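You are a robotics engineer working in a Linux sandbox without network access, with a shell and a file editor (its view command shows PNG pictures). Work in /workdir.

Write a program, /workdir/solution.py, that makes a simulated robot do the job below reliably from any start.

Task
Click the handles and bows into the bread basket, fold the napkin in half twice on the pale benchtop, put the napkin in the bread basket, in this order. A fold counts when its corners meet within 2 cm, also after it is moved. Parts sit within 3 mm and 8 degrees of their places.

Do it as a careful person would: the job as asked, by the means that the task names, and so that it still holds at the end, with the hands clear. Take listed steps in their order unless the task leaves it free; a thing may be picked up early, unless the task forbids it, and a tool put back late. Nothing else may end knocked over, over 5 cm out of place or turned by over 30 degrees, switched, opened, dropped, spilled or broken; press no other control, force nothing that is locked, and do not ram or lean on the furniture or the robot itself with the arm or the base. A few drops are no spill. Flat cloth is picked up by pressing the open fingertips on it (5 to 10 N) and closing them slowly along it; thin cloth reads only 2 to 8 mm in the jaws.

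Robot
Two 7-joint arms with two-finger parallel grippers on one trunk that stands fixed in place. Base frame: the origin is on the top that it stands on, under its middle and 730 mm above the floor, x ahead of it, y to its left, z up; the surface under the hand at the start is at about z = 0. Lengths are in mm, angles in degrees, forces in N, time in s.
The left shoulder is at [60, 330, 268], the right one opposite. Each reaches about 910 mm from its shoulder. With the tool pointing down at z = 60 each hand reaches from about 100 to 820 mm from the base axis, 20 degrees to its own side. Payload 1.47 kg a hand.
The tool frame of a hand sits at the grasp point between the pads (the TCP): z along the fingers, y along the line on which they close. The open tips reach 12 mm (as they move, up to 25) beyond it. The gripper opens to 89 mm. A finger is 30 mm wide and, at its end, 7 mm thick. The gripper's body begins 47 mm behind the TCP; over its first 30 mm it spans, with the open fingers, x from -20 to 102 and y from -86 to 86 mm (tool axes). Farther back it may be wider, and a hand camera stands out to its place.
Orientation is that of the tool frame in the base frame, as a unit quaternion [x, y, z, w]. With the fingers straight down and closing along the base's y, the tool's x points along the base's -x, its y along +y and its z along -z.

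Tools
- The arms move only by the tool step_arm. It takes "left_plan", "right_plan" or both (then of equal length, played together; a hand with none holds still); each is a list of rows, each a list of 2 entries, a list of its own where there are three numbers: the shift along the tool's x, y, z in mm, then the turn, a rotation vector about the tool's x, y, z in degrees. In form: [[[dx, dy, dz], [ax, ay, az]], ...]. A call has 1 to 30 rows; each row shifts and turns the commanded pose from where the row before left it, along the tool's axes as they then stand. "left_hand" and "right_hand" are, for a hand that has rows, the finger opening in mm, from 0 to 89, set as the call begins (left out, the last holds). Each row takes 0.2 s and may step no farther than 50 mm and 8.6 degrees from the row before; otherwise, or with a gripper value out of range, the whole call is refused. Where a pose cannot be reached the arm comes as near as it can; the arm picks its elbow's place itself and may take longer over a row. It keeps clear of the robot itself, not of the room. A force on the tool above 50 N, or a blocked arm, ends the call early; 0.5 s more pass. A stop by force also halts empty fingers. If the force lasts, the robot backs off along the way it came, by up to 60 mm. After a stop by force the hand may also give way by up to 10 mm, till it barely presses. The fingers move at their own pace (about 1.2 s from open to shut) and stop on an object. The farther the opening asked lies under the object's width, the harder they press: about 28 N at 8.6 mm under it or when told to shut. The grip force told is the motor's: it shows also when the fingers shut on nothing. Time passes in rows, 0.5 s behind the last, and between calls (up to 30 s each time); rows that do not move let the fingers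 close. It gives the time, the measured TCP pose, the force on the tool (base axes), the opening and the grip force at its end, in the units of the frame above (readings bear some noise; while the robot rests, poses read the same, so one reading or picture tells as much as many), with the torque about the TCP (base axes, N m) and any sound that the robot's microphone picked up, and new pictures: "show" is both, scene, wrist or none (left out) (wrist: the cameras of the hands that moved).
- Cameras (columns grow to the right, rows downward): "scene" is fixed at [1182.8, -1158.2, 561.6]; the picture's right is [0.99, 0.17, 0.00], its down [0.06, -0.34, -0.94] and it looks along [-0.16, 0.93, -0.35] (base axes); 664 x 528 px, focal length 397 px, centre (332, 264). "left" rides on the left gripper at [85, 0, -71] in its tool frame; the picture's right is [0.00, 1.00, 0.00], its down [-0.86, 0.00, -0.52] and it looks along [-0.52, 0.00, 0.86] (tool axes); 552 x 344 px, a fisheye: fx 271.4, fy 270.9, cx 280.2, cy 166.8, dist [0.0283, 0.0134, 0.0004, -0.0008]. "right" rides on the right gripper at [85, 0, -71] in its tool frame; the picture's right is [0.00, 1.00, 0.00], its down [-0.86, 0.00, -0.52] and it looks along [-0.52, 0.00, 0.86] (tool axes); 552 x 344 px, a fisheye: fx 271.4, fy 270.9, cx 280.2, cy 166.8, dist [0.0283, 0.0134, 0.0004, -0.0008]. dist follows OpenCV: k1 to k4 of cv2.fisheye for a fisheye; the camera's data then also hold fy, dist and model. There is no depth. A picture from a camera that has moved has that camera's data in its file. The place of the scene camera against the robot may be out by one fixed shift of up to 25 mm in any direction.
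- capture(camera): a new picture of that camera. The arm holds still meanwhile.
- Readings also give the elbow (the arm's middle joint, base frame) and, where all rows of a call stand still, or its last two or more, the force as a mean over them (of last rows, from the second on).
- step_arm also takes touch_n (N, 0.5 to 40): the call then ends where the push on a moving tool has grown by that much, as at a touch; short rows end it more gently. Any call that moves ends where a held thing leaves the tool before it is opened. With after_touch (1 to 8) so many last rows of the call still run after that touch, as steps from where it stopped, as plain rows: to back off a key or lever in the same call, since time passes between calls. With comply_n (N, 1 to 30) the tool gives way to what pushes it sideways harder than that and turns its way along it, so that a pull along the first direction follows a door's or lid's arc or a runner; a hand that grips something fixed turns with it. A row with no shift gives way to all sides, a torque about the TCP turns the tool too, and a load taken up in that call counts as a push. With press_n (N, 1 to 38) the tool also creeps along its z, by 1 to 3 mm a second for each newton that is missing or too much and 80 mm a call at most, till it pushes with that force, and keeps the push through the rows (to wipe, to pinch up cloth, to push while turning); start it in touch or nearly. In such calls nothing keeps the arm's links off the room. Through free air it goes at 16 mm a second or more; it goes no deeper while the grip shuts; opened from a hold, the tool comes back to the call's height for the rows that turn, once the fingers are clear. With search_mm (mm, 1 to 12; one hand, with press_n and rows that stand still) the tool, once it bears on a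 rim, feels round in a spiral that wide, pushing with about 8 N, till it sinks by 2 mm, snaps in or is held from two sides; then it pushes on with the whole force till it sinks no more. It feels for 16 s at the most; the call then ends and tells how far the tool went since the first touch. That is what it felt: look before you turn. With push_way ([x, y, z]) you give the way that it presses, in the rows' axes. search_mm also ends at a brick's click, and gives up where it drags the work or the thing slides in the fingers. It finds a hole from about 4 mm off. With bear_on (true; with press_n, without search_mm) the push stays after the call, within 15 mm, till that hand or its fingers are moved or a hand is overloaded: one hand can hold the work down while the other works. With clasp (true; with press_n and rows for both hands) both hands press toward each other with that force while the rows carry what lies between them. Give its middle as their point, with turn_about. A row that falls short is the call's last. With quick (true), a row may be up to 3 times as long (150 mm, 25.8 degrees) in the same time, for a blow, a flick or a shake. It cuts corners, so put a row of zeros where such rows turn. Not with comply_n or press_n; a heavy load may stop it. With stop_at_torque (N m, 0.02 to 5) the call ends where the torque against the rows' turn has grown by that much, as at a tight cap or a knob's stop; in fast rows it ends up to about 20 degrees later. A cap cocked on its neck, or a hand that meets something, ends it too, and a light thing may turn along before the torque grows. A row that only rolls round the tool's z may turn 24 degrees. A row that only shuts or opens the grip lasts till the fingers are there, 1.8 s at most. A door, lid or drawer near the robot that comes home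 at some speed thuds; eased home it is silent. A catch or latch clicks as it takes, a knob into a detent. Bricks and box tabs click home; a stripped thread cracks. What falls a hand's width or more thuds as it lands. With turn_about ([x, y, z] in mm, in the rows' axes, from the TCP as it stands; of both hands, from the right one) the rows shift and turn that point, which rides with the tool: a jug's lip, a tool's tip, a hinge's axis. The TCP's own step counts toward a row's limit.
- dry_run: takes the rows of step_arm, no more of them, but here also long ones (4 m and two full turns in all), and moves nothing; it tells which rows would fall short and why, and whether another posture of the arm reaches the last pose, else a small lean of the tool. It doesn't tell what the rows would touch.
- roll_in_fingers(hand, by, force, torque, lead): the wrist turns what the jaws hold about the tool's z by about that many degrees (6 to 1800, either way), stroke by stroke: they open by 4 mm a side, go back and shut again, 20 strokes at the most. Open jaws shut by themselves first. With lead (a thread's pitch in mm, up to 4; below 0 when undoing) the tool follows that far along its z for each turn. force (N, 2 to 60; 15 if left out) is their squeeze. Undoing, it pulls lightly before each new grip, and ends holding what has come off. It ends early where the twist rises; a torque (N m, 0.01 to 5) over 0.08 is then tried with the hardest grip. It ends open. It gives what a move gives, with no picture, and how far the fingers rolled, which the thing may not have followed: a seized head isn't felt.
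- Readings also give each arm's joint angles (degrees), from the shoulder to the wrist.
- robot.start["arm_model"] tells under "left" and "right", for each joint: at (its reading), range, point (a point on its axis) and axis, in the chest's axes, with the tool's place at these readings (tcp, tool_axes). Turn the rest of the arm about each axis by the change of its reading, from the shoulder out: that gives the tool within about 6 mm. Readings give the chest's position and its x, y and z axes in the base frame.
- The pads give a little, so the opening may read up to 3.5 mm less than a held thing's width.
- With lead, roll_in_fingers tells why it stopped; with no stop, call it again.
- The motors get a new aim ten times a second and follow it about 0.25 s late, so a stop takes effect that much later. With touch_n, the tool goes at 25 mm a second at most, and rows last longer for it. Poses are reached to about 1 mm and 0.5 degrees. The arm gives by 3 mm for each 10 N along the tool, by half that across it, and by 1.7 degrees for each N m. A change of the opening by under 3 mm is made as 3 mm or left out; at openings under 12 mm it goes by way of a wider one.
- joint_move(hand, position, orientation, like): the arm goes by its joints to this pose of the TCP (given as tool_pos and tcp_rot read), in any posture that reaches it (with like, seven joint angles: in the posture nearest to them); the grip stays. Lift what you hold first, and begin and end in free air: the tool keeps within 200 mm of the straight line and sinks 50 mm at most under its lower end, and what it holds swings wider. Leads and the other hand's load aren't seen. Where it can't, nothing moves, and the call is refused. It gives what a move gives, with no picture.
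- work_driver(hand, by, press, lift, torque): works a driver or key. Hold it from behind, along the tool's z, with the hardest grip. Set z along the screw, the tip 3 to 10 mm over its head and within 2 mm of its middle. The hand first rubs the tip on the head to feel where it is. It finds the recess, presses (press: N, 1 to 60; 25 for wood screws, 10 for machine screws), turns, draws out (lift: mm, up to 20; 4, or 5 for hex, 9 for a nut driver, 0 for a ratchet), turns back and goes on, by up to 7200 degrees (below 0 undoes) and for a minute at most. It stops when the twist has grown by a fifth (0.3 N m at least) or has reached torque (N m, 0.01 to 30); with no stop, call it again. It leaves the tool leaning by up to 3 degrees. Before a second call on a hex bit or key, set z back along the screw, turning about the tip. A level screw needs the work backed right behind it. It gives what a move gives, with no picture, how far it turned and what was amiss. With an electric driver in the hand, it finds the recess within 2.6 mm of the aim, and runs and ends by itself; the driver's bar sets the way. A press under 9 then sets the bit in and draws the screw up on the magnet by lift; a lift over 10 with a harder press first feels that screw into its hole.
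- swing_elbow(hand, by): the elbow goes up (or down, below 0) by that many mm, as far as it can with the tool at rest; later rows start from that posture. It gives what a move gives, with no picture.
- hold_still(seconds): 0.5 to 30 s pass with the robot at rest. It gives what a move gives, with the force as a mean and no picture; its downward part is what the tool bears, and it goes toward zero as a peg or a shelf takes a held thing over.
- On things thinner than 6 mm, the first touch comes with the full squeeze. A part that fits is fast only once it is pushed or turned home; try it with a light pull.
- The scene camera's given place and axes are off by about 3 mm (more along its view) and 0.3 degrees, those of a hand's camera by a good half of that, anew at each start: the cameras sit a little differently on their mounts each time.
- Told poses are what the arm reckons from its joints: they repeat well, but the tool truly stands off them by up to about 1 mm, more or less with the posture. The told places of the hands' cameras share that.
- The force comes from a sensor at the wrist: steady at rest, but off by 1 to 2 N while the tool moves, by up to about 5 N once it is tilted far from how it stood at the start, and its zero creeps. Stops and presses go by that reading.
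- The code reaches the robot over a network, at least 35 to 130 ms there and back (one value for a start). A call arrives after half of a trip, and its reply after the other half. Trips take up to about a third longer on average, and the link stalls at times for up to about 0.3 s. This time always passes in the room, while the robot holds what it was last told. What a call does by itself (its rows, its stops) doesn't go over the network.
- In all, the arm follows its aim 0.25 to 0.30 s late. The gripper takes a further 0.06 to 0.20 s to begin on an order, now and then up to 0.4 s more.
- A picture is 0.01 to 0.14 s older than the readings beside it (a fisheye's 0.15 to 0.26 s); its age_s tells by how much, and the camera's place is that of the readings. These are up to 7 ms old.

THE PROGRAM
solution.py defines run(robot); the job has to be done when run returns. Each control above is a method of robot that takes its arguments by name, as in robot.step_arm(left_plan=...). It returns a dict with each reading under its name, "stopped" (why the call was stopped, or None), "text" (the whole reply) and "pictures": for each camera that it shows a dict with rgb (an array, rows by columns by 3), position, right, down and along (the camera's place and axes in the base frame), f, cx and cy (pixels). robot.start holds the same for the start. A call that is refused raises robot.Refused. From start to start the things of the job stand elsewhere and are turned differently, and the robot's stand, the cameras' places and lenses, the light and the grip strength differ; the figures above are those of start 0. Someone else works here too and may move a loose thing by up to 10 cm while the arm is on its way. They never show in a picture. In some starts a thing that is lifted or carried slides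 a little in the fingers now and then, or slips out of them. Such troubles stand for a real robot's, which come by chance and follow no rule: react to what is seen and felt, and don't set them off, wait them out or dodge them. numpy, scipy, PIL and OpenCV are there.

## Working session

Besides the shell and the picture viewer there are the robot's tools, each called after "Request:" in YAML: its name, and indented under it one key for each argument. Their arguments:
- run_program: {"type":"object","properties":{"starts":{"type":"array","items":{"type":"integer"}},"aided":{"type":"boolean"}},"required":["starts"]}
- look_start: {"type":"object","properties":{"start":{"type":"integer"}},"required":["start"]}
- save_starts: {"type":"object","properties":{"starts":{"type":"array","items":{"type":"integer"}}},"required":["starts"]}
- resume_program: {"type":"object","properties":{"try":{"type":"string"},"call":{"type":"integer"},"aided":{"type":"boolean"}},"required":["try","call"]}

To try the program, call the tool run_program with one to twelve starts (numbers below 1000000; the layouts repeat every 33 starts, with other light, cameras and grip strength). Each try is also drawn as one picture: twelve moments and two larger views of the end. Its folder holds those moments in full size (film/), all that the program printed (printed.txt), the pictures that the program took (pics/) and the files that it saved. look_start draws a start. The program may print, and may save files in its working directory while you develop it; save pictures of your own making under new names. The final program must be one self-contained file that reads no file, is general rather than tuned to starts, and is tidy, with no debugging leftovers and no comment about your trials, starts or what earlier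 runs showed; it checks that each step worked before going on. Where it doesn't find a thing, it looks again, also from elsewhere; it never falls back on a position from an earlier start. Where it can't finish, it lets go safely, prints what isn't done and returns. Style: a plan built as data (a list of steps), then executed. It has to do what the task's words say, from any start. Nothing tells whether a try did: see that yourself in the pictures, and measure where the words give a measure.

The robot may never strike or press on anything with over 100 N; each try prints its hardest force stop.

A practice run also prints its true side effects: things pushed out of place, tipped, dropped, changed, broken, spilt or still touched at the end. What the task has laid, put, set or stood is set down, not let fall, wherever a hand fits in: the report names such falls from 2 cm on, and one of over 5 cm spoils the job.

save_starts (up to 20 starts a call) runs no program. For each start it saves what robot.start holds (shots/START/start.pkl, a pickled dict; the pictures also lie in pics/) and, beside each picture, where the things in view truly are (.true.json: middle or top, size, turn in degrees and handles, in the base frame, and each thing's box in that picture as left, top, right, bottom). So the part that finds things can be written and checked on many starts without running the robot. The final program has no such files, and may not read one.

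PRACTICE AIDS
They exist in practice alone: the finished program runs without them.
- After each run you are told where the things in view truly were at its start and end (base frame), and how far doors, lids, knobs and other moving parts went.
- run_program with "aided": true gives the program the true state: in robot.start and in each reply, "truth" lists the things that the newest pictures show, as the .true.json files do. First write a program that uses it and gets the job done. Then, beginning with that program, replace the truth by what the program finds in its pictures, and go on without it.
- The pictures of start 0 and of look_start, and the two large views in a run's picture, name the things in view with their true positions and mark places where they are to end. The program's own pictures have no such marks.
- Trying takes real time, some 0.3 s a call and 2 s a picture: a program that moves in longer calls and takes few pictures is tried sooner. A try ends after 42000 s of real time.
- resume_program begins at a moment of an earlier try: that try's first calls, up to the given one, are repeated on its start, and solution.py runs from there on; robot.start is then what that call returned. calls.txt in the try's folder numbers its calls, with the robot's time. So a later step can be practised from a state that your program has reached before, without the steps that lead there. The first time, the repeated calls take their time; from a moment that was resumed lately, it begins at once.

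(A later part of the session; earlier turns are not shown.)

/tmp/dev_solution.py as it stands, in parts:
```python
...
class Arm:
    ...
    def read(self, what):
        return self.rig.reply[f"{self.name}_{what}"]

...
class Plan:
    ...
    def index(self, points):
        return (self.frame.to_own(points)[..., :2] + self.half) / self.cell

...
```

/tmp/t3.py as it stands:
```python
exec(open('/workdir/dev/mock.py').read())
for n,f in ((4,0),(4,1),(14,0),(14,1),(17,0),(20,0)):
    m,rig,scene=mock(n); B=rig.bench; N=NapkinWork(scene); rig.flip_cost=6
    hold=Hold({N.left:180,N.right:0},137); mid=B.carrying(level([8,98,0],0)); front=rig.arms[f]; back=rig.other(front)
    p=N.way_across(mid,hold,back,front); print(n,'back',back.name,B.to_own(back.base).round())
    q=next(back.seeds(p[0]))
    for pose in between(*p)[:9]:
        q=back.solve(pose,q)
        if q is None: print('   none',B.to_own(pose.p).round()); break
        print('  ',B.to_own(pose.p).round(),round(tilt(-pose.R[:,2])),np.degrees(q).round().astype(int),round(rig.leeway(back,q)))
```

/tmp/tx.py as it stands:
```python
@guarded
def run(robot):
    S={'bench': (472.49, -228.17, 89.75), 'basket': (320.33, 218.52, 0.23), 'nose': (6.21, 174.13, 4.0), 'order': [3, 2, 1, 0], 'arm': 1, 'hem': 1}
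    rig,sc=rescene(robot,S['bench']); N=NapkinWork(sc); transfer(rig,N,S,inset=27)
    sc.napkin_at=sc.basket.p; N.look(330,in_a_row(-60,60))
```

Request:
run_program:
  starts: [170,173,175,177,179,181,183,184,188,191,193,197]
  aided: true

```text
start 170: the program ran to its end; ended at 3092 s after 1804 calls; force stops 0; side effects: none; picture: runs/136_start170/film.png
truly, at the start (base frame, mm): rope handle middle [756.0, -327.0, 44.0], turned 148.0 degrees; rope handle middle [714.0, -301.0, 44.0], turned 148.0 degrees; twine bow middle [640.0, -296.0, 25.0], turned 148.0 degrees; twine bow middle [671.0, -198.0, 12.0], turned 129.0 degrees; twine bow middle [537.0, -285.0, 14.0], turned -66.0 degrees; napkin middle [322.0, -216.0, 16.0], its own corners [[452.0, -192.0, 1.0], [385.0, -209.0, 1.0], [161.0, -236.0, 2.0], [360.0, -260.0, 1.0]], 27% lying open; pale benchtop top [276.0, -247.0, 0.0], turned 135.0 degrees; bread basket top [187.0, 103.0, 5.0], turned 135.0 degrees; handle board middle [663.0, -269.0, 11.0], turned 148.0 degrees; wound flower pot middle [283.0, -657.0, 38.0], turned 135.0 degrees; bread basket middle [187.0, 103.0, 23.0], turned 135.0 degrees
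truly, at the end (base frame, mm): rope handle middle [102.0, 184.0, 68.0], turned 136.0 degrees; rope handle middle [270.0, 20.0, 68.0], turned 136.0 degrees; twine bow middle [54.0, 67.0, 49.0], turned 136.0 degrees; twine bow middle [104.0, 18.0, 49.0], turned -45.0 degrees; twine bow middle [154.0, -31.0, 49.0], turned 135.0 degrees; napkin middle [188.0, 87.0, 9.0], its own corners [[186.0, 191.0, 8.0], [188.0, 190.0, 9.0], [189.0, 193.0, 6.0], [189.0, 190.0, 7.0]], 24% lying open; pale benchtop top [276.0, -247.0, 0.0], turned 135.0 degrees; bread basket top [186.0, 102.0, 5.0], turned 136.0 degrees; bread basket middle [186.0, 102.0, 23.0], turned 136.0 degrees

start 173: the program ran to its end; ended at 3204 s after 1923 calls; force stops 0; side effects: bb cloth is still touched; picture: runs/136_start173/film.png
truly, at the start (base frame, mm): rope handle middle [749.0, -366.0, 44.0], turned 140.0 degrees; rope handle middle [710.0, -334.0, 44.0], turned 140.0 degrees; twine bow middle [638.0, -320.0, 25.0], turned 140.0 degrees; twine bow middle [644.0, -172.0, 14.0], turned 126.0 degrees; twine bow middle [562.0, -320.0, 14.0], turned -53.0 degrees; napkin middle [349.0, -193.0, 14.0], its own corners [[493.0, -159.0, 1.0], [425.0, -184.0, 1.0], [190.0, -201.0, 1.0], [372.0, -229.0, 3.0]], 27% lying open; pale benchtop top [276.0, -247.0, 0.0], turned 135.0 degrees; bread basket top [187.0, 103.0, 5.0], turned 135.0 degrees; wound flower pot middle [283.0, -657.0, 38.0], turned 135.0 degrees; lantern foot middle [389.0, -764.0, 83.0], turned 135.0 degrees; bread basket middle [187.0, 103.0, 23.0], turned 135.0 degrees; handle board middle [664.0, -296.0, 11.0], turned 140.0 degrees
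truly, at the end (base frame, mm): rope handle middle [269.0, 15.0, 68.0], turned -45.0 degrees; rope handle middle [103.0, 181.0, 68.0], turned 135.0 degrees; twine bow middle [53.0, 64.0, 49.0], turned 136.0 degrees; twine bow middle [153.0, -35.0, 49.0], turned 136.0 degrees; twine bow middle [103.0, 14.0, 49.0], turned -45.0 degrees; napkin middle [501.0, -26.0, 3.0], its own corners [[455.0, 124.0, 1.0], [649.0, -75.0, 3.0], [649.0, -75.0, 2.0], [460.0, 116.0, 4.0]], 44% lying open; pale benchtop top [276.0, -247.0, 0.0], turned 135.0 degrees; bread basket top [186.0, 98.0, 5.0], turned 135.0 degrees; handle board middle [664.0, -296.0, 11.0], turned 140.0 degrees; bread basket middle [186.0, 98.0, 23.0], turned 135.0 degrees

start 175: the program ran to its end; ended at 3246 s after 1904 calls; force stops 0; side effects: none; picture: runs/136_start175/film.png
truly, at the start (base frame, mm): rope handle middle [711.0, -369.0, 44.0], turned 126.0 degrees; rope handle middle [682.0, -328.0, 44.0], turned 126.0 degrees; twine bow middle [528.0, -258.0, 14.0], turned -60.0 degrees; twine bow middle [568.0, -307.0, 14.0], turned -87.0 degrees; twine bow middle [677.0, -271.0, 24.0], turned 39.0 degrees; napkin middle [362.0, -197.0, 12.0], its own corners [[487.0, -123.0, 1.0], [428.0, -176.0, 1.0], [213.0, -252.0, 1.0], [396.0, -249.0, 1.0]], 27% lying open; pale benchtop top [276.0, -247.0, 0.0], turned 135.0 degrees; bread basket top [187.0, 103.0, 5.0], turned 135.0 degrees; wound flower pot middle [283.0, -658.0, 38.0], turned 135.0 degrees; bread basket middle [187.0, 103.0, 23.0], turned 135.0 degrees
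truly, at the end (base frame, mm): rope handle middle [270.0, 14.0, 68.0], turned -45.0 degrees; rope handle middle [102.0, 179.0, 68.0], turned 136.0 degrees; twine bow middle [104.0, 13.0, 49.0], turned 135.0 degrees; twine bow middle [154.0, -36.0, 49.0], turned 134.0 degrees; twine bow middle [54.0, 62.0, 49.0], turned 135.0 degrees; napkin middle [199.0, 81.0, 9.0], its own corners [[200.0, 190.0, 7.0], [205.0, 187.0, 6.0], [207.0, 185.0, 6.0], [190.0, 179.0, 12.0]], 25% lying open; pale benchtop top [276.0, -247.0, 0.0], turned 135.0 degrees; bread basket top [186.0, 96.0, 5.0], turned 136.0 degrees; bread basket middle [186.0, 96.0, 23.0], turned 136.0 degrees

start 177: the program ran to its end; ended at 1983 s after 1204 calls; force stops 0; side effects: none; picture: runs/136_start177/film.png
truly, at the start (base frame, mm): rope handle middle [742.0, -362.0, 44.0], turned 143.0 degrees; rope handle middle [702.0, -332.0, 44.0], turned 143.0 degrees; twine bow middle [631.0, -353.0, 19.0], turned -171.0 degrees; twine bow middle [704.0, -246.0, 11.0], turned 141.0 degrees; twine bow middle [537.0, -198.0, 14.0], turned -126.0 degrees; napkin middle [322.0, -235.0, 14.0], its own corners [[458.0, -164.0, 1.0], [385.0, -204.0, 1.0], [169.0, -284.0, 4.0], [351.0, -281.0, 1.0]], 26% lying open; pale benchtop top [276.0, -247.0, 0.0], turned 135.0 degrees; bread basket top [187.0, 103.0, 5.0], turned 135.0 degrees; wound flower pot middle [283.0, -657.0, 38.0], turned 135.0 degrees; bread basket middle [187.0, 103.0, 23.0], turned 135.0 degrees; lantern foot middle [389.0, -764.0, 83.0], turned 135.0 degrees; handle board middle [654.0, -296.0, 11.0], turned 143.0 degrees
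truly, at the end (base frame, mm): rope handle middle [269.0, 16.0, 68.0], turned -45.0 degrees; rope handle middle [103.0, 181.0, 68.0], turned 135.0 degrees; twine bow middle [54.0, 65.0, 49.0], turned -48.0 degrees; twine bow middle [103.0, 15.0, 49.0], turned -45.0 degrees; twine bow middle [153.0, -34.0, 49.0], turned 134.0 degrees; napkin middle [189.0, 82.0, 9.0], its own corners [[190.0, 187.0, 6.0], [188.0, 186.0, 12.0], [185.0, 186.0, 9.0], [190.0, 186.0, 7.0]], 24% lying open; pale benchtop top [276.0, -247.0, 0.0], turned 135.0 degrees; bread basket top [186.0, 99.0, 5.0], turned 135.0 degrees; bread basket middle [186.0, 99.0, 23.0], turned 135.0 degrees

start 179: the program ran to its end; ended at 1566 s after 921 calls; force stops 0; side effects: none; picture: runs/136_start179/film.png
truly, at the start (base frame, mm): rope handle middle [344.0, -665.0, 44.0], turned 103.0 degrees; rope handle middle [332.0, -616.0, 44.0], turned 103.0 degrees; twine bow middle [238.0, -565.0, 14.0], turned -91.0 degrees; twine bow middle [249.0, -427.0, 10.0], turned -38.0 degrees; twine bow middle [326.0, -433.0, 19.0], turned 169.0 degrees; napkin middle [72.0, -180.0, 13.0], its own corners [[213.0, -233.0, 9.0], [148.0, -230.0, 1.0], [-28.0, -67.0, 1.0], [51.0, -247.0, 1.0]], 30% lying open; pale benchtop top [70.0, -220.0, 0.0], turned 90.0 degrees; bread basket top [255.0, 90.0, 5.0], turned 90.0 degrees; bread basket middle [255.0, 90.0, 23.0], turned 90.0 degrees; lantern foot middle [-215.0, -665.0, 83.0], turned 90.0 degrees
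truly, at the end (base frame, mm): rope handle middle [252.0, -31.0, 68.0], turned 90.0 degrees; rope handle middle [253.0, 204.0, 68.0], turned 90.0 degrees; twine bow middle [135.0, 17.0, 49.0], turned -88.0 degrees; twine bow middle [135.0, 87.0, 49.0], turned -90.0 degrees; twine bow middle [135.0, 157.0, 49.0], turned -90.0 degrees; napkin middle [245.0, 104.0, 8.0], its own corners [[317.0, 180.0, 9.0], [320.0, 175.0, 6.0], [319.0, 179.0, 7.0], [318.0, 180.0, 8.0]], 25% lying open; pale benchtop top [70.0, -220.0, 0.0], turned 90.0 degrees; bread basket top [253.0, 86.0, 5.0], turned 90.0 degrees; bread basket middle [253.0, 86.0, 23.0], turned 90.0 degrees

start 181: the program ran to its end; ended at 1698 s after 1007 calls; force stops 0; side effects: none; picture: runs/136_start181/film.png
truly, at the start (base frame, mm): rope handle middle [739.0, -378.0, 44.0], turned 135.0 degrees; rope handle middle [704.0, -343.0, 44.0], turned 135.0 degrees; twine bow middle [511.0, -252.0, 11.0], turned 64.0 degrees; twine bow middle [709.0, -235.0, 14.0], turned 120.0 degrees; twine bow middle [630.0, -166.0, 14.0], turned 135.0 degrees; napkin middle [311.0, -237.0, 14.0], its own corners [[438.0, -169.0, 1.0], [353.0, -196.0, 1.0], [157.0, -266.0, 2.0], [325.0, -285.0, 8.0]], 24% lying open; pale benchtop top [276.0, -247.0, 0.0], turned 135.0 degrees; bread basket top [187.0, 103.0, 5.0], turned 135.0 degrees; wound flower pot middle [283.0, -658.0, 38.0], turned 135.0 degrees; lantern foot middle [389.0, -764.0, 83.0], turned 135.0 degrees; handle board middle [661.0, -301.0, 11.0], turned 135.0 degrees; bread basket middle [187.0, 103.0, 23.0], turned 135.0 degrees
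truly, at the end (base frame, mm): rope handle middle [270.0, 14.0, 68.0], turned -45.0 degrees; rope handle middle [103.0, 179.0, 68.0], turned 135.0 degrees; twine bow middle [54.0, 62.0, 49.0], turned -47.0 degrees; twine bow middle [153.0, -36.0, 49.0], turned 135.0 degrees; twine bow middle [104.0, 13.0, 49.0], turned -44.0 degrees; napkin middle [186.0, 83.0, 10.0], its own corners [[183.0, 188.0, 10.0], [185.0, 187.0, 7.0], [187.0, 186.0, 6.0], [193.0, 182.0, 11.0]], 24% lying open; pale benchtop top [276.0, -247.0, 0.0], turned 135.0 degrees; bread basket top [186.0, 97.0, 5.0], turned 135.0 degrees; bread basket middle [186.0, 97.0, 23.0], turned 135.0 degrees

start 183: the program ran to its end; ended at 3117 s after 1850 calls; force stops 0; side effects: bb cloth is still touched; picture: runs/136_start183/film.png
truly, at the start (base frame, mm): rope handle middle [329.0, -607.0, 44.0], turned 88.0 degrees; rope handle middle [331.0, -557.0, 44.0], turned 88.0 degrees; twine bow middle [326.0, -526.0, 19.0], turned 7.0 degrees; twine bow middle [378.0, -370.0, 19.0], turned 17.0 degrees; twine bow middle [310.0, -363.0, 19.0], turned 42.0 degrees; napkin middle [131.0, -168.0, 16.0], its own corners [[252.0, -235.0, 1.0], [198.0, -221.0, 1.0], [-18.0, -93.0, 1.0], [117.0, -208.0, 9.0]], 26% lying open; pale benchtop top [120.0, -170.0, 0.0], turned 90.0 degrees; bread basket top [305.0, 140.0, 5.0], turned 90.0 degrees; bread basket middle [305.0, 140.0, 23.0], turned 90.0 degrees; lantern foot middle [-165.0, -615.0, 83.0], turned 90.0 degrees; dyed twine ball middle [-225.0, -735.0, 34.0], turned -50.0 degrees
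truly, at the end (base frame, mm): rope handle middle [296.0, 27.0, 68.0], turned 88.0 degrees; rope handle middle [303.0, 262.0, 68.0], turned 88.0 degrees; twine bow middle [182.0, 148.0, 49.0], turned -94.0 degrees; twine bow middle [184.0, 218.0, 49.0], turned -92.0 degrees; twine bow middle [180.0, 78.0, 49.0], turned -91.0 degrees; napkin middle [366.0, -174.0, 23.0], its own corners [[491.0, -10.0, 1.0], [506.0, -318.0, 3.0], [311.0, -339.0, 38.0], [308.0, -33.0, 42.0]], 64% lying open; pale benchtop top [120.0, -170.0, 0.0], turned 90.0 degrees; bread basket top [299.0, 145.0, 5.0], turned 88.0 degrees; bread basket middle [299.0, 145.0, 23.0], turned 88.0 degrees; handle board middle [333.0, -497.0, 11.0], turned 88.0 degrees

start 184: the program ran to its end; ended at 2781 s after 1799 calls; force stops 0; side effects: bb bow2 on the floor; picture: runs/136_start184/film.png
truly, at the start (base frame, mm): rope handle middle [322.0, -180.0, 44.0], turned 78.0 degrees; rope handle middle [333.0, -131.0, 44.0], turned 78.0 degrees; twine bow middle [301.0, 17.0, 14.0], turned -92.0 degrees; twine bow middle [361.0, -110.0, 19.0], turned 147.0 degrees; twine bow middle [421.0, -29.0, 16.0], turned 45.0 degrees; napkin middle [229.0, 179.0, 15.0], its own corners [[383.0, 175.0, 1.0], [291.0, 179.0, 1.0], [80.0, 221.0, 1.0], [237.0, 121.0, 1.0]], 27% lying open; pale benchtop top [120.0, 230.0, 0.0], turned 90.0 degrees; bread basket top [305.0, 540.0, 5.0], turned 90.0 degrees; handle board middle [345.0, -72.0, 11.0], turned 78.0 degrees; bread basket middle [305.0, 540.0, 23.0], turned 90.0 degrees
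truly, at the end (base frame, mm): rope handle middle [300.0, 419.0, 68.0], turned 90.0 degrees; rope handle middle [299.0, 654.0, 68.0], turned 90.0 degrees; twine bow middle [182.0, 606.0, 49.0], turned -90.0 degrees; twine bow middle [182.0, 536.0, 49.0], turned -89.0 degrees; napkin middle [229.0, 179.0, 15.0], its own corners [[383.0, 175.0, 1.0], [291.0, 179.0, 1.0], [80.0, 221.0, 1.0], [237.0, 121.0, 1.0]], 27% lying open; pale benchtop top [120.0, 230.0, 0.0], turned 90.0 degrees; bread basket top [299.0, 536.0, 5.0], turned 90.0 degrees; handle board middle [345.0, -72.0, 11.0], turned 78.0 degrees; bread basket middle [299.0, 536.0, 23.0], turned 90.0 degrees

start 188: the program ran to its end; ended at 3119 s after 1860 calls; force stops 0; side effects: bb cloth is still touched; picture: runs/136_start188/film.png
truly, at the start (base frame, mm): rope handle middle [681.0, -418.0, 44.0], turned 108.0 degrees; rope handle middle [666.0, -370.0, 44.0], turned 108.0 degrees; twine bow middle [699.0, -315.0, 19.0], turned 93.0 degrees; twine bow middle [644.0, -182.0, 19.0], turned 1.0 degrees; twine bow middle [540.0, -223.0, 14.0], turned -81.0 degrees; napkin middle [355.0, -200.0, 14.0], its own corners [[485.0, -141.0, 1.0], [439.0, -181.0, 1.0], [195.0, -230.0, 1.0], [393.0, -236.0, 1.0]], 27% lying open; pale benchtop top [276.0, -247.0, 0.0], turned 135.0 degrees; bread basket top [187.0, 103.0, 5.0], turned 135.0 degrees; handle board middle [648.0, -313.0, 11.0], turned 108.0 degrees; bread basket middle [187.0, 103.0, 23.0], turned 135.0 degrees; wound flower pot middle [283.0, -657.0, 38.0], turned 135.0 degrees
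truly, at the end (base frame, mm): rope handle middle [264.0, 19.0, 68.0], turned 134.0 degrees; twine bow middle [98.0, 21.0, 49.0], turned -45.0 degrees; twine bow middle [147.0, -29.0, 49.0], turned 133.0 degrees; napkin middle [470.0, -58.0, 151.0], its own corners [[343.0, 71.0, 286.0], [360.0, 18.0, 1.0], [578.0, -190.0, 23.0], [568.0, -136.0, 269.0]], 9% lying open; pale benchtop top [276.0, -247.0, 0.0], turned 135.0 degrees; bread basket middle [182.0, 104.0, 23.0], turned 134.0 degrees; handle board middle [645.0, -310.0, 11.0], turned 108.0 degrees

start 191: the program ran to its end; ended at 3302 s after 1927 calls; force stops 0; side effects: bb cloth is still touched; picture: runs/136_start191/film.png
truly, at the start (base frame, mm): rope handle middle [748.0, -373.0, 44.0], turned 137.0 degrees; rope handle middle [711.0, -339.0, 44.0], turned 137.0 degrees; twine bow middle [551.0, -219.0, 16.0], turned 137.0 degrees; twine bow middle [694.0, -302.0, 19.0], turned 51.0 degrees; twine bow middle [622.0, -150.0, 14.0], turned -175.0 degrees; napkin middle [284.0, -130.0, 11.0], its own corners [[433.0, -96.0, 1.0], [372.0, -124.0, 1.0], [117.0, -152.0, 1.0], [305.0, -188.0, 1.0]], 27% lying open; pale benchtop top [276.0, -247.0, 0.0], turned 135.0 degrees; bread basket top [187.0, 103.0, 5.0], turned 135.0 degrees; handle board middle [667.0, -299.0, 11.0], turned 137.0 degrees; wound flower pot middle [283.0, -657.0, 38.0], turned 135.0 degrees; bread basket middle [187.0, 103.0, 23.0], turned 135.0 degrees
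truly, at the end (base frame, mm): rope handle middle [270.0, 16.0, 68.0], turned -45.0 degrees; rope handle middle [103.0, 182.0, 68.0], turned 135.0 degrees; twine bow middle [104.0, 15.0, 49.0], turned -45.0 degrees; twine bow middle [54.0, 65.0, 49.0], turned -45.0 degrees; twine bow middle [153.0, -34.0, 49.0], turned 134.0 degrees; napkin middle [302.0, -63.0, 10.0], its own corners [[428.0, 18.0, 27.0], [346.0, -39.0, 19.0], [395.0, -154.0, 4.0], [307.0, -66.0, 29.0]], 27% lying open; pale benchtop top [276.0, -247.0, 0.0], turned 135.0 degrees; bread basket top [187.0, 99.0, 5.0], turned 135.0 degrees; bread basket middle [187.0, 99.0, 23.0], turned 135.0 degrees; handle board middle [668.0, -298.0, 11.0], turned 137.0 degrees

start 193: the program ran to its end; ended at 2966 s after 1628 calls; force stops 0; side effects: bb cloth is still touched; picture: runs/136_start193/film.png
truly, at the start (base frame, mm): rope handle middle [700.0, -391.0, 44.0], turned 125.0 degrees; rope handle middle [672.0, -350.0, 44.0], turned 125.0 degrees; twine bow middle [530.0, -245.0, 19.0], turned -146.0 degrees; twine bow middle [617.0, -162.0, 19.0], turned -37.0 degrees; twine bow middle [697.0, -258.0, 10.0], turned -66.0 degrees; napkin middle [379.0, -190.0, 14.0], its own corners [[505.0, -130.0, 1.0], [442.0, -160.0, 1.0], [217.0, -229.0, 1.0], [424.0, -241.0, 1.0]], 31% lying open; pale benchtop top [276.0, -247.0, 0.0], turned 135.0 degrees; bread basket top [187.0, 103.0, 5.0], turned 135.0 degrees; wound flower pot middle [283.0, -657.0, 38.0], turned 135.0 degrees; lantern foot middle [389.0, -764.0, 83.0], turned 135.0 degrees; bread basket middle [187.0, 103.0, 23.0], turned 135.0 degrees
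truly, at the end (base frame, mm): rope handle middle [253.0, 19.0, 68.0], turned -47.0 degrees; rope handle middle [93.0, 191.0, 68.0], turned 133.0 degrees; twine bow middle [87.0, 25.0, 49.0], turned -47.0 degrees; twine bow middle [134.0, -26.0, 49.0], turned -47.0 degrees; twine bow middle [39.0, 77.0, 49.0], turned -48.0 degrees; napkin middle [405.0, -172.0, 8.0], its own corners [[293.0, -125.0, 6.0], [490.0, -98.0, 1.0], [556.0, -180.0, 1.0], [444.0, -280.0, 3.0]], 37% lying open; pale benchtop top [276.0, -247.0, 0.0], turned 135.0 degrees; bread basket middle [173.0, 105.0, 23.0], turned 133.0 degrees; handle board middle [637.0, -301.0, 11.0], turned 125.0 degrees

start 197: the program ran to its end; ended at 3252 s after 1917 calls; force stops 0; side effects: bb cloth is still touched; picture: runs/136_start197/film.png
truly, at the start (base frame, mm): rope handle middle [381.0, -488.0, 44.0], turned 89.0 degrees; rope handle middle [381.0, -438.0, 44.0], turned 89.0 degrees; twine bow middle [311.0, -315.0, 11.0], turned 90.0 degrees; twine bow middle [416.0, -409.0, 19.0], turned 165.0 degrees; twine bow middle [416.0, -243.0, 17.0], turned -113.0 degrees; napkin middle [227.0, -102.0, 14.0], its own corners [[347.0, -187.0, 1.0], [278.0, -160.0, 1.0], [104.0, 8.0, 1.0], [201.0, -141.0, 8.0]], 26% lying open; pale benchtop top [120.0, -70.0, 0.0], turned 90.0 degrees; bread basket top [305.0, 240.0, 5.0], turned 90.0 degrees; handle board middle [382.0, -378.0, 11.0], turned 89.0 degrees; bread basket middle [305.0, 240.0, 23.0], turned 90.0 degrees
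truly, at the end (base frame, mm): rope handle middle [303.0, 119.0, 68.0], turned 90.0 degrees; rope handle middle [305.0, 354.0, 68.0], turned 90.0 degrees; twine bow middle [186.0, 238.0, 49.0], turned 89.0 degrees; twine bow middle [186.0, 168.0, 49.0], turned -89.0 degrees; twine bow middle [187.0, 308.0, 49.0], turned -91.0 degrees; napkin middle [287.0, -107.0, 10.0], its own corners [[199.0, -51.0, 1.0], [252.0, -166.0, 24.0], [252.0, -135.0, 16.0], [239.0, 30.0, 1.0]], 30% lying open; pale benchtop top [120.0, -70.0, 0.0], turned 90.0 degrees; bread basket top [304.0, 237.0, 5.0], turned 90.0 degrees; handle board middle [382.0, -377.0, 11.0], turned 89.0 degrees; bread basket middle [304.0, 237.0, 23.0], turned 90.0 degrees
```

```bash
cd /workdir; for s in 170 173 175 177 179 181 183 184 188 191 193 197; do echo "== $s: $(grep -E 'NAPKIN|FOLD1|FOLD2|BASKET|LEFT|EXC' runs/136_start$s/log.txt | sed -E 's/\[\[.*\]\]//; s/ n[0-9]+ wall[0-9]+//; s/True/+/; s/False/-/' | tr -s ' \n' ' ' | cut -c1-420)"; done
```

```text
== 170: NAPKIN 1177.2 wall1405 FOLD1 4 + t1494 FOLD2 11 + t1603 BASKET 36 - t1663 FOLD1 13 + t2414 FOLD2 14 + t2476 BASKET 24 - t2579 FOLD1 3 + t2975 FOLD2 5 + t3034 BASKET 4 + t3091 LEFT [] 3091.4 
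== 173: NAPKIN 711.0 wall867 FOLD1 10 + t1155 FOLD1 3 + t1809 FOLD2 7 + t1864 BASKET 39 - t1940 FOLD1 4 + t2217 FOLD2 21 - t2274 FOLD1 10 + t3098 EXC TimeoutError('wall') [('run', 299), ('execute', 2442), ('work', 295), ('fold_again', 2251), ('g', 215), ('gather', 1874), ('glide_all', 402), ('play', 396), ('_wall', 268)] 
== 175: NAPKIN 784.8 wall964 FOLD1 12 + t1030 FOLD2 10 + t1190 BASKET 56 - t1247 FOLD1 5 + t1662 FOLD1 4 + t3008 FOLD2 61 + t3154 BASKET 19 - t3238 EXC TimeoutError('wall') [('run', 299), ('execute', 2442), ('work', 295), ('spread', 2162), ('find_corners', 1854), ('g', 215), ('look', 1841), ('look', 554), ('reach', 409), ('glide', 405), ('glide_all', 402), ('play', 396), ('_wall', 268)] 
== 177: NAPKIN 774.9 wall943 FOLD1 13 + t1210 FOLD2 24 - t1312 FOLD1 8 + t1540 FOLD2 17 - t1639 FOLD1 5 + t1876 FOLD2 7 + t1929 BASKET 6 + t1983 LEFT [] 1983.1 
== 179: NAPKIN 651.6 wall774 FOLD1 7 + t917 FOLD2 8 + t992 BASKET 13 - t1084 FOLD1 6 + t1434 FOLD2 10 + t1492 BASKET 7 + t1565 LEFT [] 1565.4 
== 181: NAPKIN 982.8 wall1137 FOLD1 4 + t1582 FOLD2 13 + t1641 BASKET 12 + t1698 LEFT [] 1698.3 
== 183: NAPKIN 759.1 wall900 FOLD1 9 + t1065 FOLD2 15 - t1189 FOLD1 15 - t1997 FOLD1 7 + t2326 FOLD2 21 - t2386 EXC TimeoutError('wall') [('run', 299), ('execute', 2442), ('work', 295), ('spread', 2169), ('g', 215), ('hang_by_hem', 2088), ('g', 215), ('hang', 2084), ('carry', 1887), ('glide_all', 402), ('play', 396), ('_wall', 268)] 
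== 184: LEFT ['click in the right bow', 'spread the napkin', 'fold the napkin in half', 'fold it in half again', 'lay it in the basket'] 2780.8 
== 188: NAPKIN 659.3 wall802 FOLD1 6 + t1121 FOLD1 2 + t2075 FOLD1 9 + t2682 EXC TimeoutError('wall') [('run', 299), ('execute', 2442), ('work', 295), ('spread', 2169), ('g', 215), ('hang_by_pair', 2110), ('g', 215), ('hang', 2084), ('carry', 1887), ('glide_all', 402), ('play', 396), ('_wall', 268)] 
== 191: NAPKIN 892.9 wall1051 FOLD1 6 + t1159 FOLD2 40 - t1365 FOLD1 5 + t1712 FOLD2 10 + t1768 BASKET 25 - t1826 EXC TimeoutError('wall') [('run', 299), ('execute', 2442), ('work', 295), ('spread', 2169), ('g', 215), ('hang_by_pair', 2110), ('g', 215), ('hang', 2081), ('g', 215), ('take_pair', 2060), ('pinch', 1879), ('g', 215), ('gather', 1874), ('glide_all', 402), ('play', 396), ('_wall', 268)] 
== 193: NAPKIN 696.3 wall857 EXC TimeoutError('wall') [('run', 299), ('execute', 2442), ('work', 295), ('spread', 2169), ('g', 215), ('hang_by_pair', 2110), ('g', 215), ('hang', 2081), ('g', 215), ('take_pair', 2062), ('carry', 1887), ('glide_all', 402), ('play', 396), ('_wall', 268)] 
== 197: NAPKIN 840.9 wall1018 FOLD1 8 - t1137 FOLD1 5 + t1611 FOLD2 26 - t1683 FOLD1 9 + t1918 FOLD2 34 - t2020 FOLD1 6 + t2254 FOLD2 34 - t2363 FOLD1 8 + t3012 FOLD2 31 - t3113 EXC TimeoutError('wall') [('run', 299), ('execute', 2442), ('work', 295), ('spread', 2169), ('g', 215), ('hang_by_pair', 2110), ('g', 215), ('hang', 2081), ('g', 215), ('take_pair', 2060), ('pinch', 1878), ('reach', 409), ('glide', 405), ('glide_all'
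```

```bash
cd /workdir; python3 /tmp/seq.py 136 | cut -c1-1100; cat /tmp/seq.py | cut -c1-260
```

```text
136/170 2O1N7A8H[231]FsFb 2D3N5N4N7A7P9H8P9H!8H[1152]FFb 2D4N5N9H8H[1716]FFB ..1907
136/173 2O!3P4N7H[364]Fssssf 5H6P7A8P9H[1014]FFb 2D4N7H[1425]Ff 2L3O1N3N2D1O!1D3N8P9H8H[2298]Fss ..2464
136/175 2P8H[169]FssFb 2D3N3P6N7H[796]Fssf 5H3O2D5N8A!2D!2O2D2N7A7P6A7P6N4N!9H[2139]FssFb  ..2444
136/177 2O1N3P8H8H[343]Fsf 2L7H[674]Fsf 2L7H[1014]FFB ..1192
136/179 3O2N8H[174]FFb 2D4N6N9H[693]FFB ..906
136/181 2O1N3N3O3P4N4N4N7H![521]FFB ..708
136/183 2O2N5N9H[218]Fsf 2L3O!3P2N3N6N4N7A7P6A7H[1151]f 5H6O5N8H[1482]Ff !2O1N3N3N3N3O3P6N7A!8H ..2297
136/188 2O2N3N3N6N5N8H[378]Fsssssf 5H3O3P3O3N4N3P6N!9H[1334]Fsssssf 5H5O3N4N8H[1943]Fsssssf 5H3O ..2392
136/191 2O2N9H[185]Fsssf 2L4O4N8H[741]FFb 2D3N3N6N8H8P9H8PS7P!7P8A8PS7A8P9H8D2N!3O!3P3N2D ..2378
136/193 1O!2D2O1D3N4N7A7P6N3N!3P8H7PS6D2N3N3N2D2N!3P8P8A7P7A7PS8P!8A7H7PS6D3N ..2198
136/197 2P6N9H[216]f 5H3O3N5N6N9H[679]Ff 2L8H[993]Fsf 2L8H[1334]Fsf 2L4P3N!3O5N4N8A8H[2078]Fsf 3L ..2363
import re,glob,sys
A=dict(draw_out='O',draw_aside='A',dangle='D',hang_by_hem='H',hang_by_pair='P',hang_on='N',put_down='',peel='L',hang_by_side='S',smooth='s')
for f in sorted(sum([glob.glob(f'/workdir/runs/{r}_start*/log.txt') for r in sys.argv[1:]],[])):
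    o='';cov='';t0=None
    for l in open(f):
        if m:=re.search(r'NAP t(\d+).*area (\S+)',l): t=int(m[1]); t0=t0 or t; cov=str(min(9,int(float(m[2])*10)))
        if m:=re.search(r'== (\w+)',l): o+=(cov+A[m[1]])*bool(A[m[1]]) if m[1] not in('smooth','hang_by_side') else A[m[1]]
        if t0 and l.startswith('done'): o+={'spr':f'[{t-t0}]','fol':'F','lay':'B'}[l[6:9]]
        if t0 and l.startswith('setback'): o+={'spr':'!','fol':'f ','lay':'b '}[l[9:12]]
    if t0: print(f.split('/')[-2].replace('_start','/'),o,f'..{t-t0}')
```

```bash
cd /workdir; for s in 170 173 175 177 179 181 191; do echo "== $s"; awk '/FOLD2.*True/{p=1} p{print} /BASKET/{if(p){getline; print}; p=0}' runs/136_start$s/log.txt | grep -v "^done: fold" | cut -c1-175; done
```

```text
== 170
  FOLD2 11 True t1603 n165 wall3561
  NAP t1617 n169 [[88,37,1],[95,33,1],[97,31,2],[97,34,3]] d[8,11,10,3,3,3] area 0.27 rect [158,164]
   pinch 58 [('r', 'c0:151', '[13,169]', 3.6)]
   let go [('r', 3.6, 0)]
  NAP t1663 n173 [[381,137,6],[365,130,10],[356,125,9],[372,156,8]] d[18,28,22,10,28,36] area 0.28 rect [168,165]
  BASKET 36 False t1663 n173 wall3835
setback (lay it in the basket): the top layer is wrinkled or falls short of the others
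  FOLD2 14 True t2476 n236 wall8236
  NAP t2490 n240 [[109,31,2],[108,36,15],[107,34,1],[102,32,3]] d[14,4,6,14,14,5] area 0.28 rect [160,164]
   pinch 58 [('r', 'c1:155', '[24,165]', 2.3)]
   let go [('r', 2.3, 0)]
  NAP t2516 n242 [[112,42,2],[110,58,14],[111,44,1],[106,41,3]] d[20,2,6,19,21,6] area 0.26 rect [160,158]
   pinch 58 [('r', 'c1:143', '[25,172]', 8.8)]
   let go [('r', 8.8, 0)]
  NAP t2537 n244 [[109,59,2],[109,77,14],[109,61,1],[105,58,3]] d[21,2,5,21,23,5] area 0.27 rect [161,161]
   pinch 58 [('r', 'c1:143', '[26,193]', 8.5)]
   let go [('r', 8.5, 0)]
  NAP t2579 n248 [[378,154,8],[381,173,16],[375,152,6],[374,153,8]] d[22,4,4,24,23,2] area 0.27 rect [165,160]
  BASKET 24 False t2579 n248 wall8710
setback (lay it in the basket): the top layer is wrinkled or falls short of the others
  FOLD2 5 True t3034 n286 wall11138
  NAP t3049 n290 [[112,32,2],[112,34,3],[109,34,1],[107,32,2]] d[2,3,5,3,5,3] area 0.28 rect [160,163]
   pinch 58 [('r', 'c2:157', '[22,165]', 5.6)]
   let go [('r', 5.6, 0)]
  NAP t3091 n294 [[381,159,8],[379,158,9],[381,155,6],[379,157,7]] d[2,4,3,4,2,3] area 0.27 rect [163,158]
  BASKET 4 True t3091 n294 wall11436
done: lay it in the basket
== 173
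  FOLD2 7 True t1864 n180 wall6652
  NAP t1876 n184 [[97,29,1],[95,26,6],[95,26,4],[93,23,2]] d[6,5,7,2,5,4] area 0.28 rect [160,163]
   pinch 58 [('r', 'c0:157', '[14,162]', 2.4)]
   let go [('r', 2.4, 0)]
  NAP t1901 n186 [[105,57,1],[102,57,6],[103,56,4],[102,52,1]] d[6,4,5,3,7,5] area 0.26 rect [158,159]
   pinch 58 [('r', 'c1:153', '[9,179]', 3.6)]
   let go [('r', 3.6, 0)]
  NAP t1940 n190 [[375,139,11],[371,169,12],[390,175,8],[388,170,7]] d[31,39,34,20,17,5] area 0.27 rect [167,163]
  BASKET 39 False t1940 n190 wall7051
setback (lay it in the basket): the layers do not lie in line: the napkin measures [167. 163.], with a notch of 13
== 175
  FOLD2 10 True t1190 n113 wall2885
  NAP t1202 n117 [[95,34,1],[87,28,1],[95,25,1],[95,30,2]] d[10,8,4,9,9,4] area 0.28 rect [163,164]
   pinch 58 [('r', 'c0:157', '[9,165]', 3.6)]
   let go [('r', 3.6, 0)]
  NAP t1247 n121 [[367,130,6],[357,126,6],[358,123,7],[381,174,6]] d[11,11,46,3,54,56] area 0.29 rect [169,165]
  BASKET 56 False t1247 n121 wall3158
setback (lay it in the basket): the layers do not lie in line: the napkin measures [169. 165.], with a notch of 13
  FOLD2 61 True t3154 n284 wall13233
  NAP t3169 n288 [[100,30,2],[92,30,1],[75,86,1],[103,40,3]] d[9,61,10,58,15,54] area 0.27 rect [158,161]
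   pinch 58 [('r', 'c2:100', '[15,166]', 2.9)]
   let go [('r', 2.9, 0)]
  NAP t3194 n290 [[102,49,2],[94,49,1],[75,105,1],[102,61,4]] d[8,62,11,60,15,52] area 0.26 rect [156,161]
   pinch 58 [('r', 'c2:99', '[13,182]', 3.2)]
   let go [('r', 3.2, 0)]
  NAP t3238 n294 [[365,145,7],[360,144,6],[357,144,6],[365,160,12]] d[6,9,16,3,18,19] area 0.27 rect [165,159]
  BASKET 19 False t3238 n294 wall13494
setback (lay it in the basket): the top layer is wrinkled or falls short of the others
== 177
  FOLD2 7 True t1929 n182 wall6814
  NAP t1942 n186 [[98,35,1],[98,32,7],[98,32,4],[95,30,1]] d[6,4,5,3,7,5] area 0.27 rect [161,160]
   pinch 58 [('r', 'c0:154', '[15,164]', 5.6)]
   let go [('r', 5.6, 0)]
  NAP t1983 n190 [[368,156,6],[369,159,12],[371,161,9],[367,157,7]] d[6,6,1,4,5,5] area 0.27 rect [162,159]
  BASKET 6 True t1983 n190 wall7144
done: lay it in the basket
== 179
  FOLD2 8 True t992 n100 wall2451
  NAP t1016 n104 [[62,21,1],[56,20,1],[59,14,2],[56,17,3]] d[6,8,7,7,4,4] area 0.27 rect [160,163]
   pinch 58 [('l', 'c1:159', '[-8,165]', 8.8)]
   let go [('l', 8.8, 0)]
  NAP t1038 n106 [[64,37,1],[59,36,1],[61,31,2],[59,41,4]] d[5,7,7,5,6,10] area 0.26 rect [158,161]
   pinch 58 [('l', 'c3:153', '[-9,178]', 4.4)]
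   let go [('l', 4.4, 0)]
  NAP t1084 n110 [[402,152,6],[398,155,7],[400,149,7],[400,162,9]] d[5,4,11,6,8,13] area 0.27 rect [160,163]
  BASKET 13 False t1084 n110 wall2871
setback (lay it in the basket): the top layer is wrinkled or falls short of the others
  FOLD2 10 True t1492 n144 wall5133
  NAP t1515 n148 [[72,24,4],[76,30,1],[72,21,2],[73,22,2]] d[8,4,3,10,9,1] area 0.27 rect [158,159]
   pinch 58 [('l', 'c1:153', '[-2,162]', 4.8)]
   let go [('l', 4.8, 0)]
  NAP t1565 n152 [[406,154,9],[401,151,6],[405,152,7],[406,153,8]] d[7,3,1,4,6,2] area 0.27 rect [162,160]
  BASKET 7 True t1565 n152 wall5444
done: lay it in the basket
== 181
  FOLD2 13 True t1641 n163 wall5457
  NAP t1656 n167 [[105,37,4],[101,37,1],[100,41,1],[106,44,10]] d[5,7,9,4,13,12] area 0.28 rect [160,162]
   pinch 58 [('r', 'c2:155', '[12,168]', 4.3)]
   let go [('r', 4.3, 0)]
  NAP t1698 n171 [[377,163,10],[375,162,7],[373,162,6],[366,160,11]] d[4,6,12,2,10,9] area 0.26 rect [163,154]
  BASKET 12 True t1698 n171 wall5784
done: lay it in the basket
== 191
  FOLD2 10 True t1768 n167 wall5439
  NAP t1780 n171 [[80,19,4],[80,28,1],[77,25,2],[78,21,2]] d[10,8,4,4,7,4] area 0.28 rect [162,161]
   pinch 58 [('r', 'c1:153', '[5,161]', 6.0)]
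   let go [('r', 6.0, 0)]
  NAP t1826 n175 [[382,160,9],[369,143,13],[379,164,7],[381,163,7]] d[22,5,4,24,25,2] area 0.27 rect [167,159]
  BASKET 25 False t1826 n175 wall5765
setback (lay it in the basket): the layers do not lie in line: the napkin measures [167. 159.], with a notch of 14
```

```bash
cd /workdir; cat > /tmp/f3.py <<'E'
import re,glob,sys,numpy as np
for f in sorted(glob.glob(f'/workdir/runs/{sys.argv[1]}_start*/log.txt')):
    L=open(f).read().split('\n')
    for i,l in enumerate(L):
        if 'FOLD1' in l and 'True' in l:
            c=np.array(eval(re.search(r'\[\[.*\]\]',L[i-1])[0])); rect=re.search(r'rect (\S+)',L[i-1])[1]; o=f"{f.split('/')[-2][-3:]} g{l.split()[1]} {rect} "
            last=None
            for m in L[i+2:]:
                if 'pinch 44' in m: p=eval(m[m.index('['):]); o+=f"{p[0][0]}({p[0][3]},{p[1][3]})"
                if 'taut' in m: o+=' '+m.strip()[5:].replace(' ','')
                if 'NAP' in m: last=m
                if 'FOLD2' in m: o+=' => '+' '.join(m.split()[1:3])+' '+re.search(r'\[\[.*\]\]',last)[0]+re.search(r'rect (\S+)',last)[1]; break
                if 'setback' in m: o+=' '+m[32:70]; break
            print(o)
E
python3 /tmp/f3.py 136
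```

```text
170 g4 [318,159] l(2.3,3.6)l(4.3,4.3) 135>138[2.9,2.9] => 11 True [[88,37,1],[95,33,1],[97,31,2],[97,34,3]][159,160]
170 g13 [320,159] l(3.2,2.3) 136>144[3.2,2.3] => 14 True [[109,31,2],[108,36,15],[107,34,1],[102,32,3]][161,161]
170 g3 [321,159] l(3.2,4.0) 136>143[3.2,4.0] => 5 True [[112,32,2],[112,34,3],[109,34,1],[107,32,2]][161,160]
173 g10 [321,159] l(2.7,3.9)l(2.4,4.8)l(2.1,3.6)l(2.7,3.3)  the layers do not lie in line: the na
173 g3 [320,158] l(3.3,4.8) 135>142[3.3,4.8] => 7 True [[97,29,1],[95,26,6],[95,26,4],[93,23,2]][159,162]
173 g4 [319,158] l(3.3,2.7) 135>145[3.3,2.7] => 21 False [[71,36,1],[90,33,2],[90,30,1],[69,29,1]][169,170]
173 g10 [319,159] l(2.1,2.4)l(2.4,3.6)
175 g12 [320,157] l(2.0,3.2)l(2.0,2.3)l(4.0,3.2) 133>146[3.6,3.2] => 10 True [[95,34,1],[87,28,1],[95,25,1],[95,30,2]][163,161]
175 g5 [321,159] l(2.0,2.9)l(2.9,4.0)  the top layer is wrinkled or falls sh
175 g4 [319,159] l(2.0,2.3)l(2.3,3.6)l(4.0,3.2) 134>150[4.0,3.2] => 61 True [[100,30,2],[92,30,1],[75,86,1],[103,40,3]][157,162]
177 g13 [320,158] l(2.0,3.2)l(4.0,2.9) 134>148[3.2,2.9] => 24 False [[98,35,1],[104,47,16],[101,30,5],[95,30,1]][167,164]
177 g8 [318,158] l(2.3,2.9)l(4.3,2.9) 133>150[4.0,2.9] => 17 False [[98,33,1],[100,44,1],[84,37,1],[90,34,1]][163,164]
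177 g5 [319,159] l(3.2,2.3) 136>145[3.2,2.3] => 7 True [[98,35,1],[98,32,7],[98,32,4],[95,30,1]][161,162]
179 g7 [320,158] l(3.6,4.0) 117>125[3.6,4.0] => 8 True [[62,21,1],[56,20,1],[59,14,2],[56,17,3]][160,162]
179 g6 [318,159] l(3.1,3.1) 119>128[3.1,4.0] => 10 True [[72,24,4],[76,30,1],[72,21,2],[73,22,2]][158,161]
181 g4 [320,159] l(3.3,4.3) 136>151[3.3,2.0] => 13 True [[105,37,4],[101,37,1],[100,41,1],[106,44,10]][161,162]
183 g9 [320,160] l(7.6,3.7)l(3.2,3.9) 119>129[3.2,3.9] => 15 False [[77,15,5],[71,20,3],[79,22,1],[77,30,6]][160,165]
183 g7 [318,159] l(3.2,1.6) 119>132[3.2,1.6] => 21 False [[72,22,1],[67,29,1],[87,24,1],[83,23,1]][166,158]
188 g6 [319,160] l(2.3,3.2)l(2.3,3.2)l(2.0,4.0)l(2.9,3.2)l(2.3,3.2)  the fingers did not get hold of both 
188 g2 [318,159] l(2.0,2.9)l(2.0,3.2)l(2.0,3.6)l(2.0,4.0)l(2.0,9.2)  the fingers did not get hold of both 
188 g9 [320,159] l(2.3,2.3)l(2.0,3.2)l(2.0,2.3)l(2.9,4.0)l(2.0,2.3)  the fingers did not get hold of both 
191 g6 [319,159] l(2.3,3.2)l(2.9,2.9)l(2.9,2.3)l(3.2,3.2) 132>147[3.2,3.2] => 40 False [[97,42,1],[90,40,1],[75,9,1],[85,26,1]][168,165]
191 g5 [320,159] l(3.2,2.9) 136>146[3.2,2.9] => 10 True [[80,19,4],[80,28,1],[77,25,2],[78,21,2]][162,161]
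197 g5 [317,160] l(3.1,1.9) 124>140[3.1,1.9] => 26 False [[60,26,1],[84,27,3],[85,20,3],[59,22,1]][159,164]
197 g9 [320,159] l(1.9,2.8)l(3.1,2.8) 122>133[2.8,2.8] => 34 False [[68,3,1],[75,20,1],[76,36,1],[73,30,2]][160,175]
197 g6 [320,159] l(1.9,2.5)l(3.1,3.7) 123>139[2.8,3.7] => 34 False [[61,30,1],[92,22,5],[93,19,1],[65,19,1]][169,167]
197 g8 [320,158] l(1.9,2.8)l(3.1,2.5) 121>137[2.8,2.5] => 31 False [[83,35,1],[93,29,1],[85,4,1],[77,33,1]][169,176]
```

```bash
cd /workdir; cat dev/t3.py | cut -c1-400; cat tx.sh; awk '/middle bow/{p=1} p' runs/136_start184/log.txt | cut -c1-170 | head -40
```

```text
@guarded
def run(robot):
    rig,sc=rescene(robot,(472.49, -228.17, 89.75)); N=NapkinWork(sc); napkin_log(N); sc.basket=rig.bench.carrying(level([320.3,218.5,0],0.23)); sc.napkin_at=rig.bench.to_base([0,95,0]); N.loose=sc.yaw-45
    f=N.take_by_fold; I=[FIRST,19,19]; N.take_by_fold=lambda line: f(line,I.pop(0))
    N.put_in_basket(); N.check_in_basket(); print('accepted')
#!/bin/bash
# tx.sh RUN_START "kwargs" [extra file]
cd /workdir; S=$(grep -h ^STATE runs/$1/log.txt | sed 's/^STATE //; s/ call.*//')
cat > /tmp/tx.py <<P
@guarded
def run(robot):
    S=$S
    rig,sc=rescene(robot,S['bench']); N=NapkinWork(sc); transfer(rig,N,S,$2)
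    sc.napkin_at=sc.basket.p; N.look(330,in_a_row(-60,60))
P
./mk.sh dev/dbg.py dev/ts.py dev/nlog.py dev/t1.py $3 /tmp/tx.py; date
done: click in the middle bow
  440 take loops l l0 hold [-6,3] o 36.1 t180(180) d[2.1,0.1,0.1] y1 
   measure [-0.5,-0.3,-0.9] t179(180) d[1.3,-0.0,-1.4] y0 
    approach l-1 short -1.6 t180
   laid [-360,330]
  490 take loops r l30 hold [12,2] o 38.7 t180(180) d[1.1,-0.3,0.0] y-0 
   measure [-0.9,0.6,-0.7] t179(180) d[-0.2,-0.1,-1.1] y-0 
    approach l-59 short -0.1 t90
   laid [-360,330]
setback (click in the right bow): the fingers missed the bow
  580 take loops l l-50 hold [-6,2] o 38.7 t90(90) d[1.3,0.7,-0.5] y2 firm
   measure [-0.2,1.5,0.1] t93(90) d[0.9,-0.5,-1.6] y1 firm
   !! joint_move 593.0 stopped (left hand): the held thing left the tool; the commanded pose is now the measured one
   sw the left arm was held up: stopped (left hand): the held thing left the tool; the commanded pose is now the measured one [-63.0, -27.0, -11.0, 115.0, 4.0, 17.0, -104
setback (click in the right bow): the bow has slipped
   see []
   see []
   see []
   see []
   see []
   see []
   see []
   see []
   see []
   see []
setback (click in the right bow): no loose bow is to be seen
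   see []
   see []
   see []
   see []
   see []
   see []
   see []
   see []
   see []
   see []
setback (click in the right bow): no loose bow is to be seen
   see []
   see []
   see []
```

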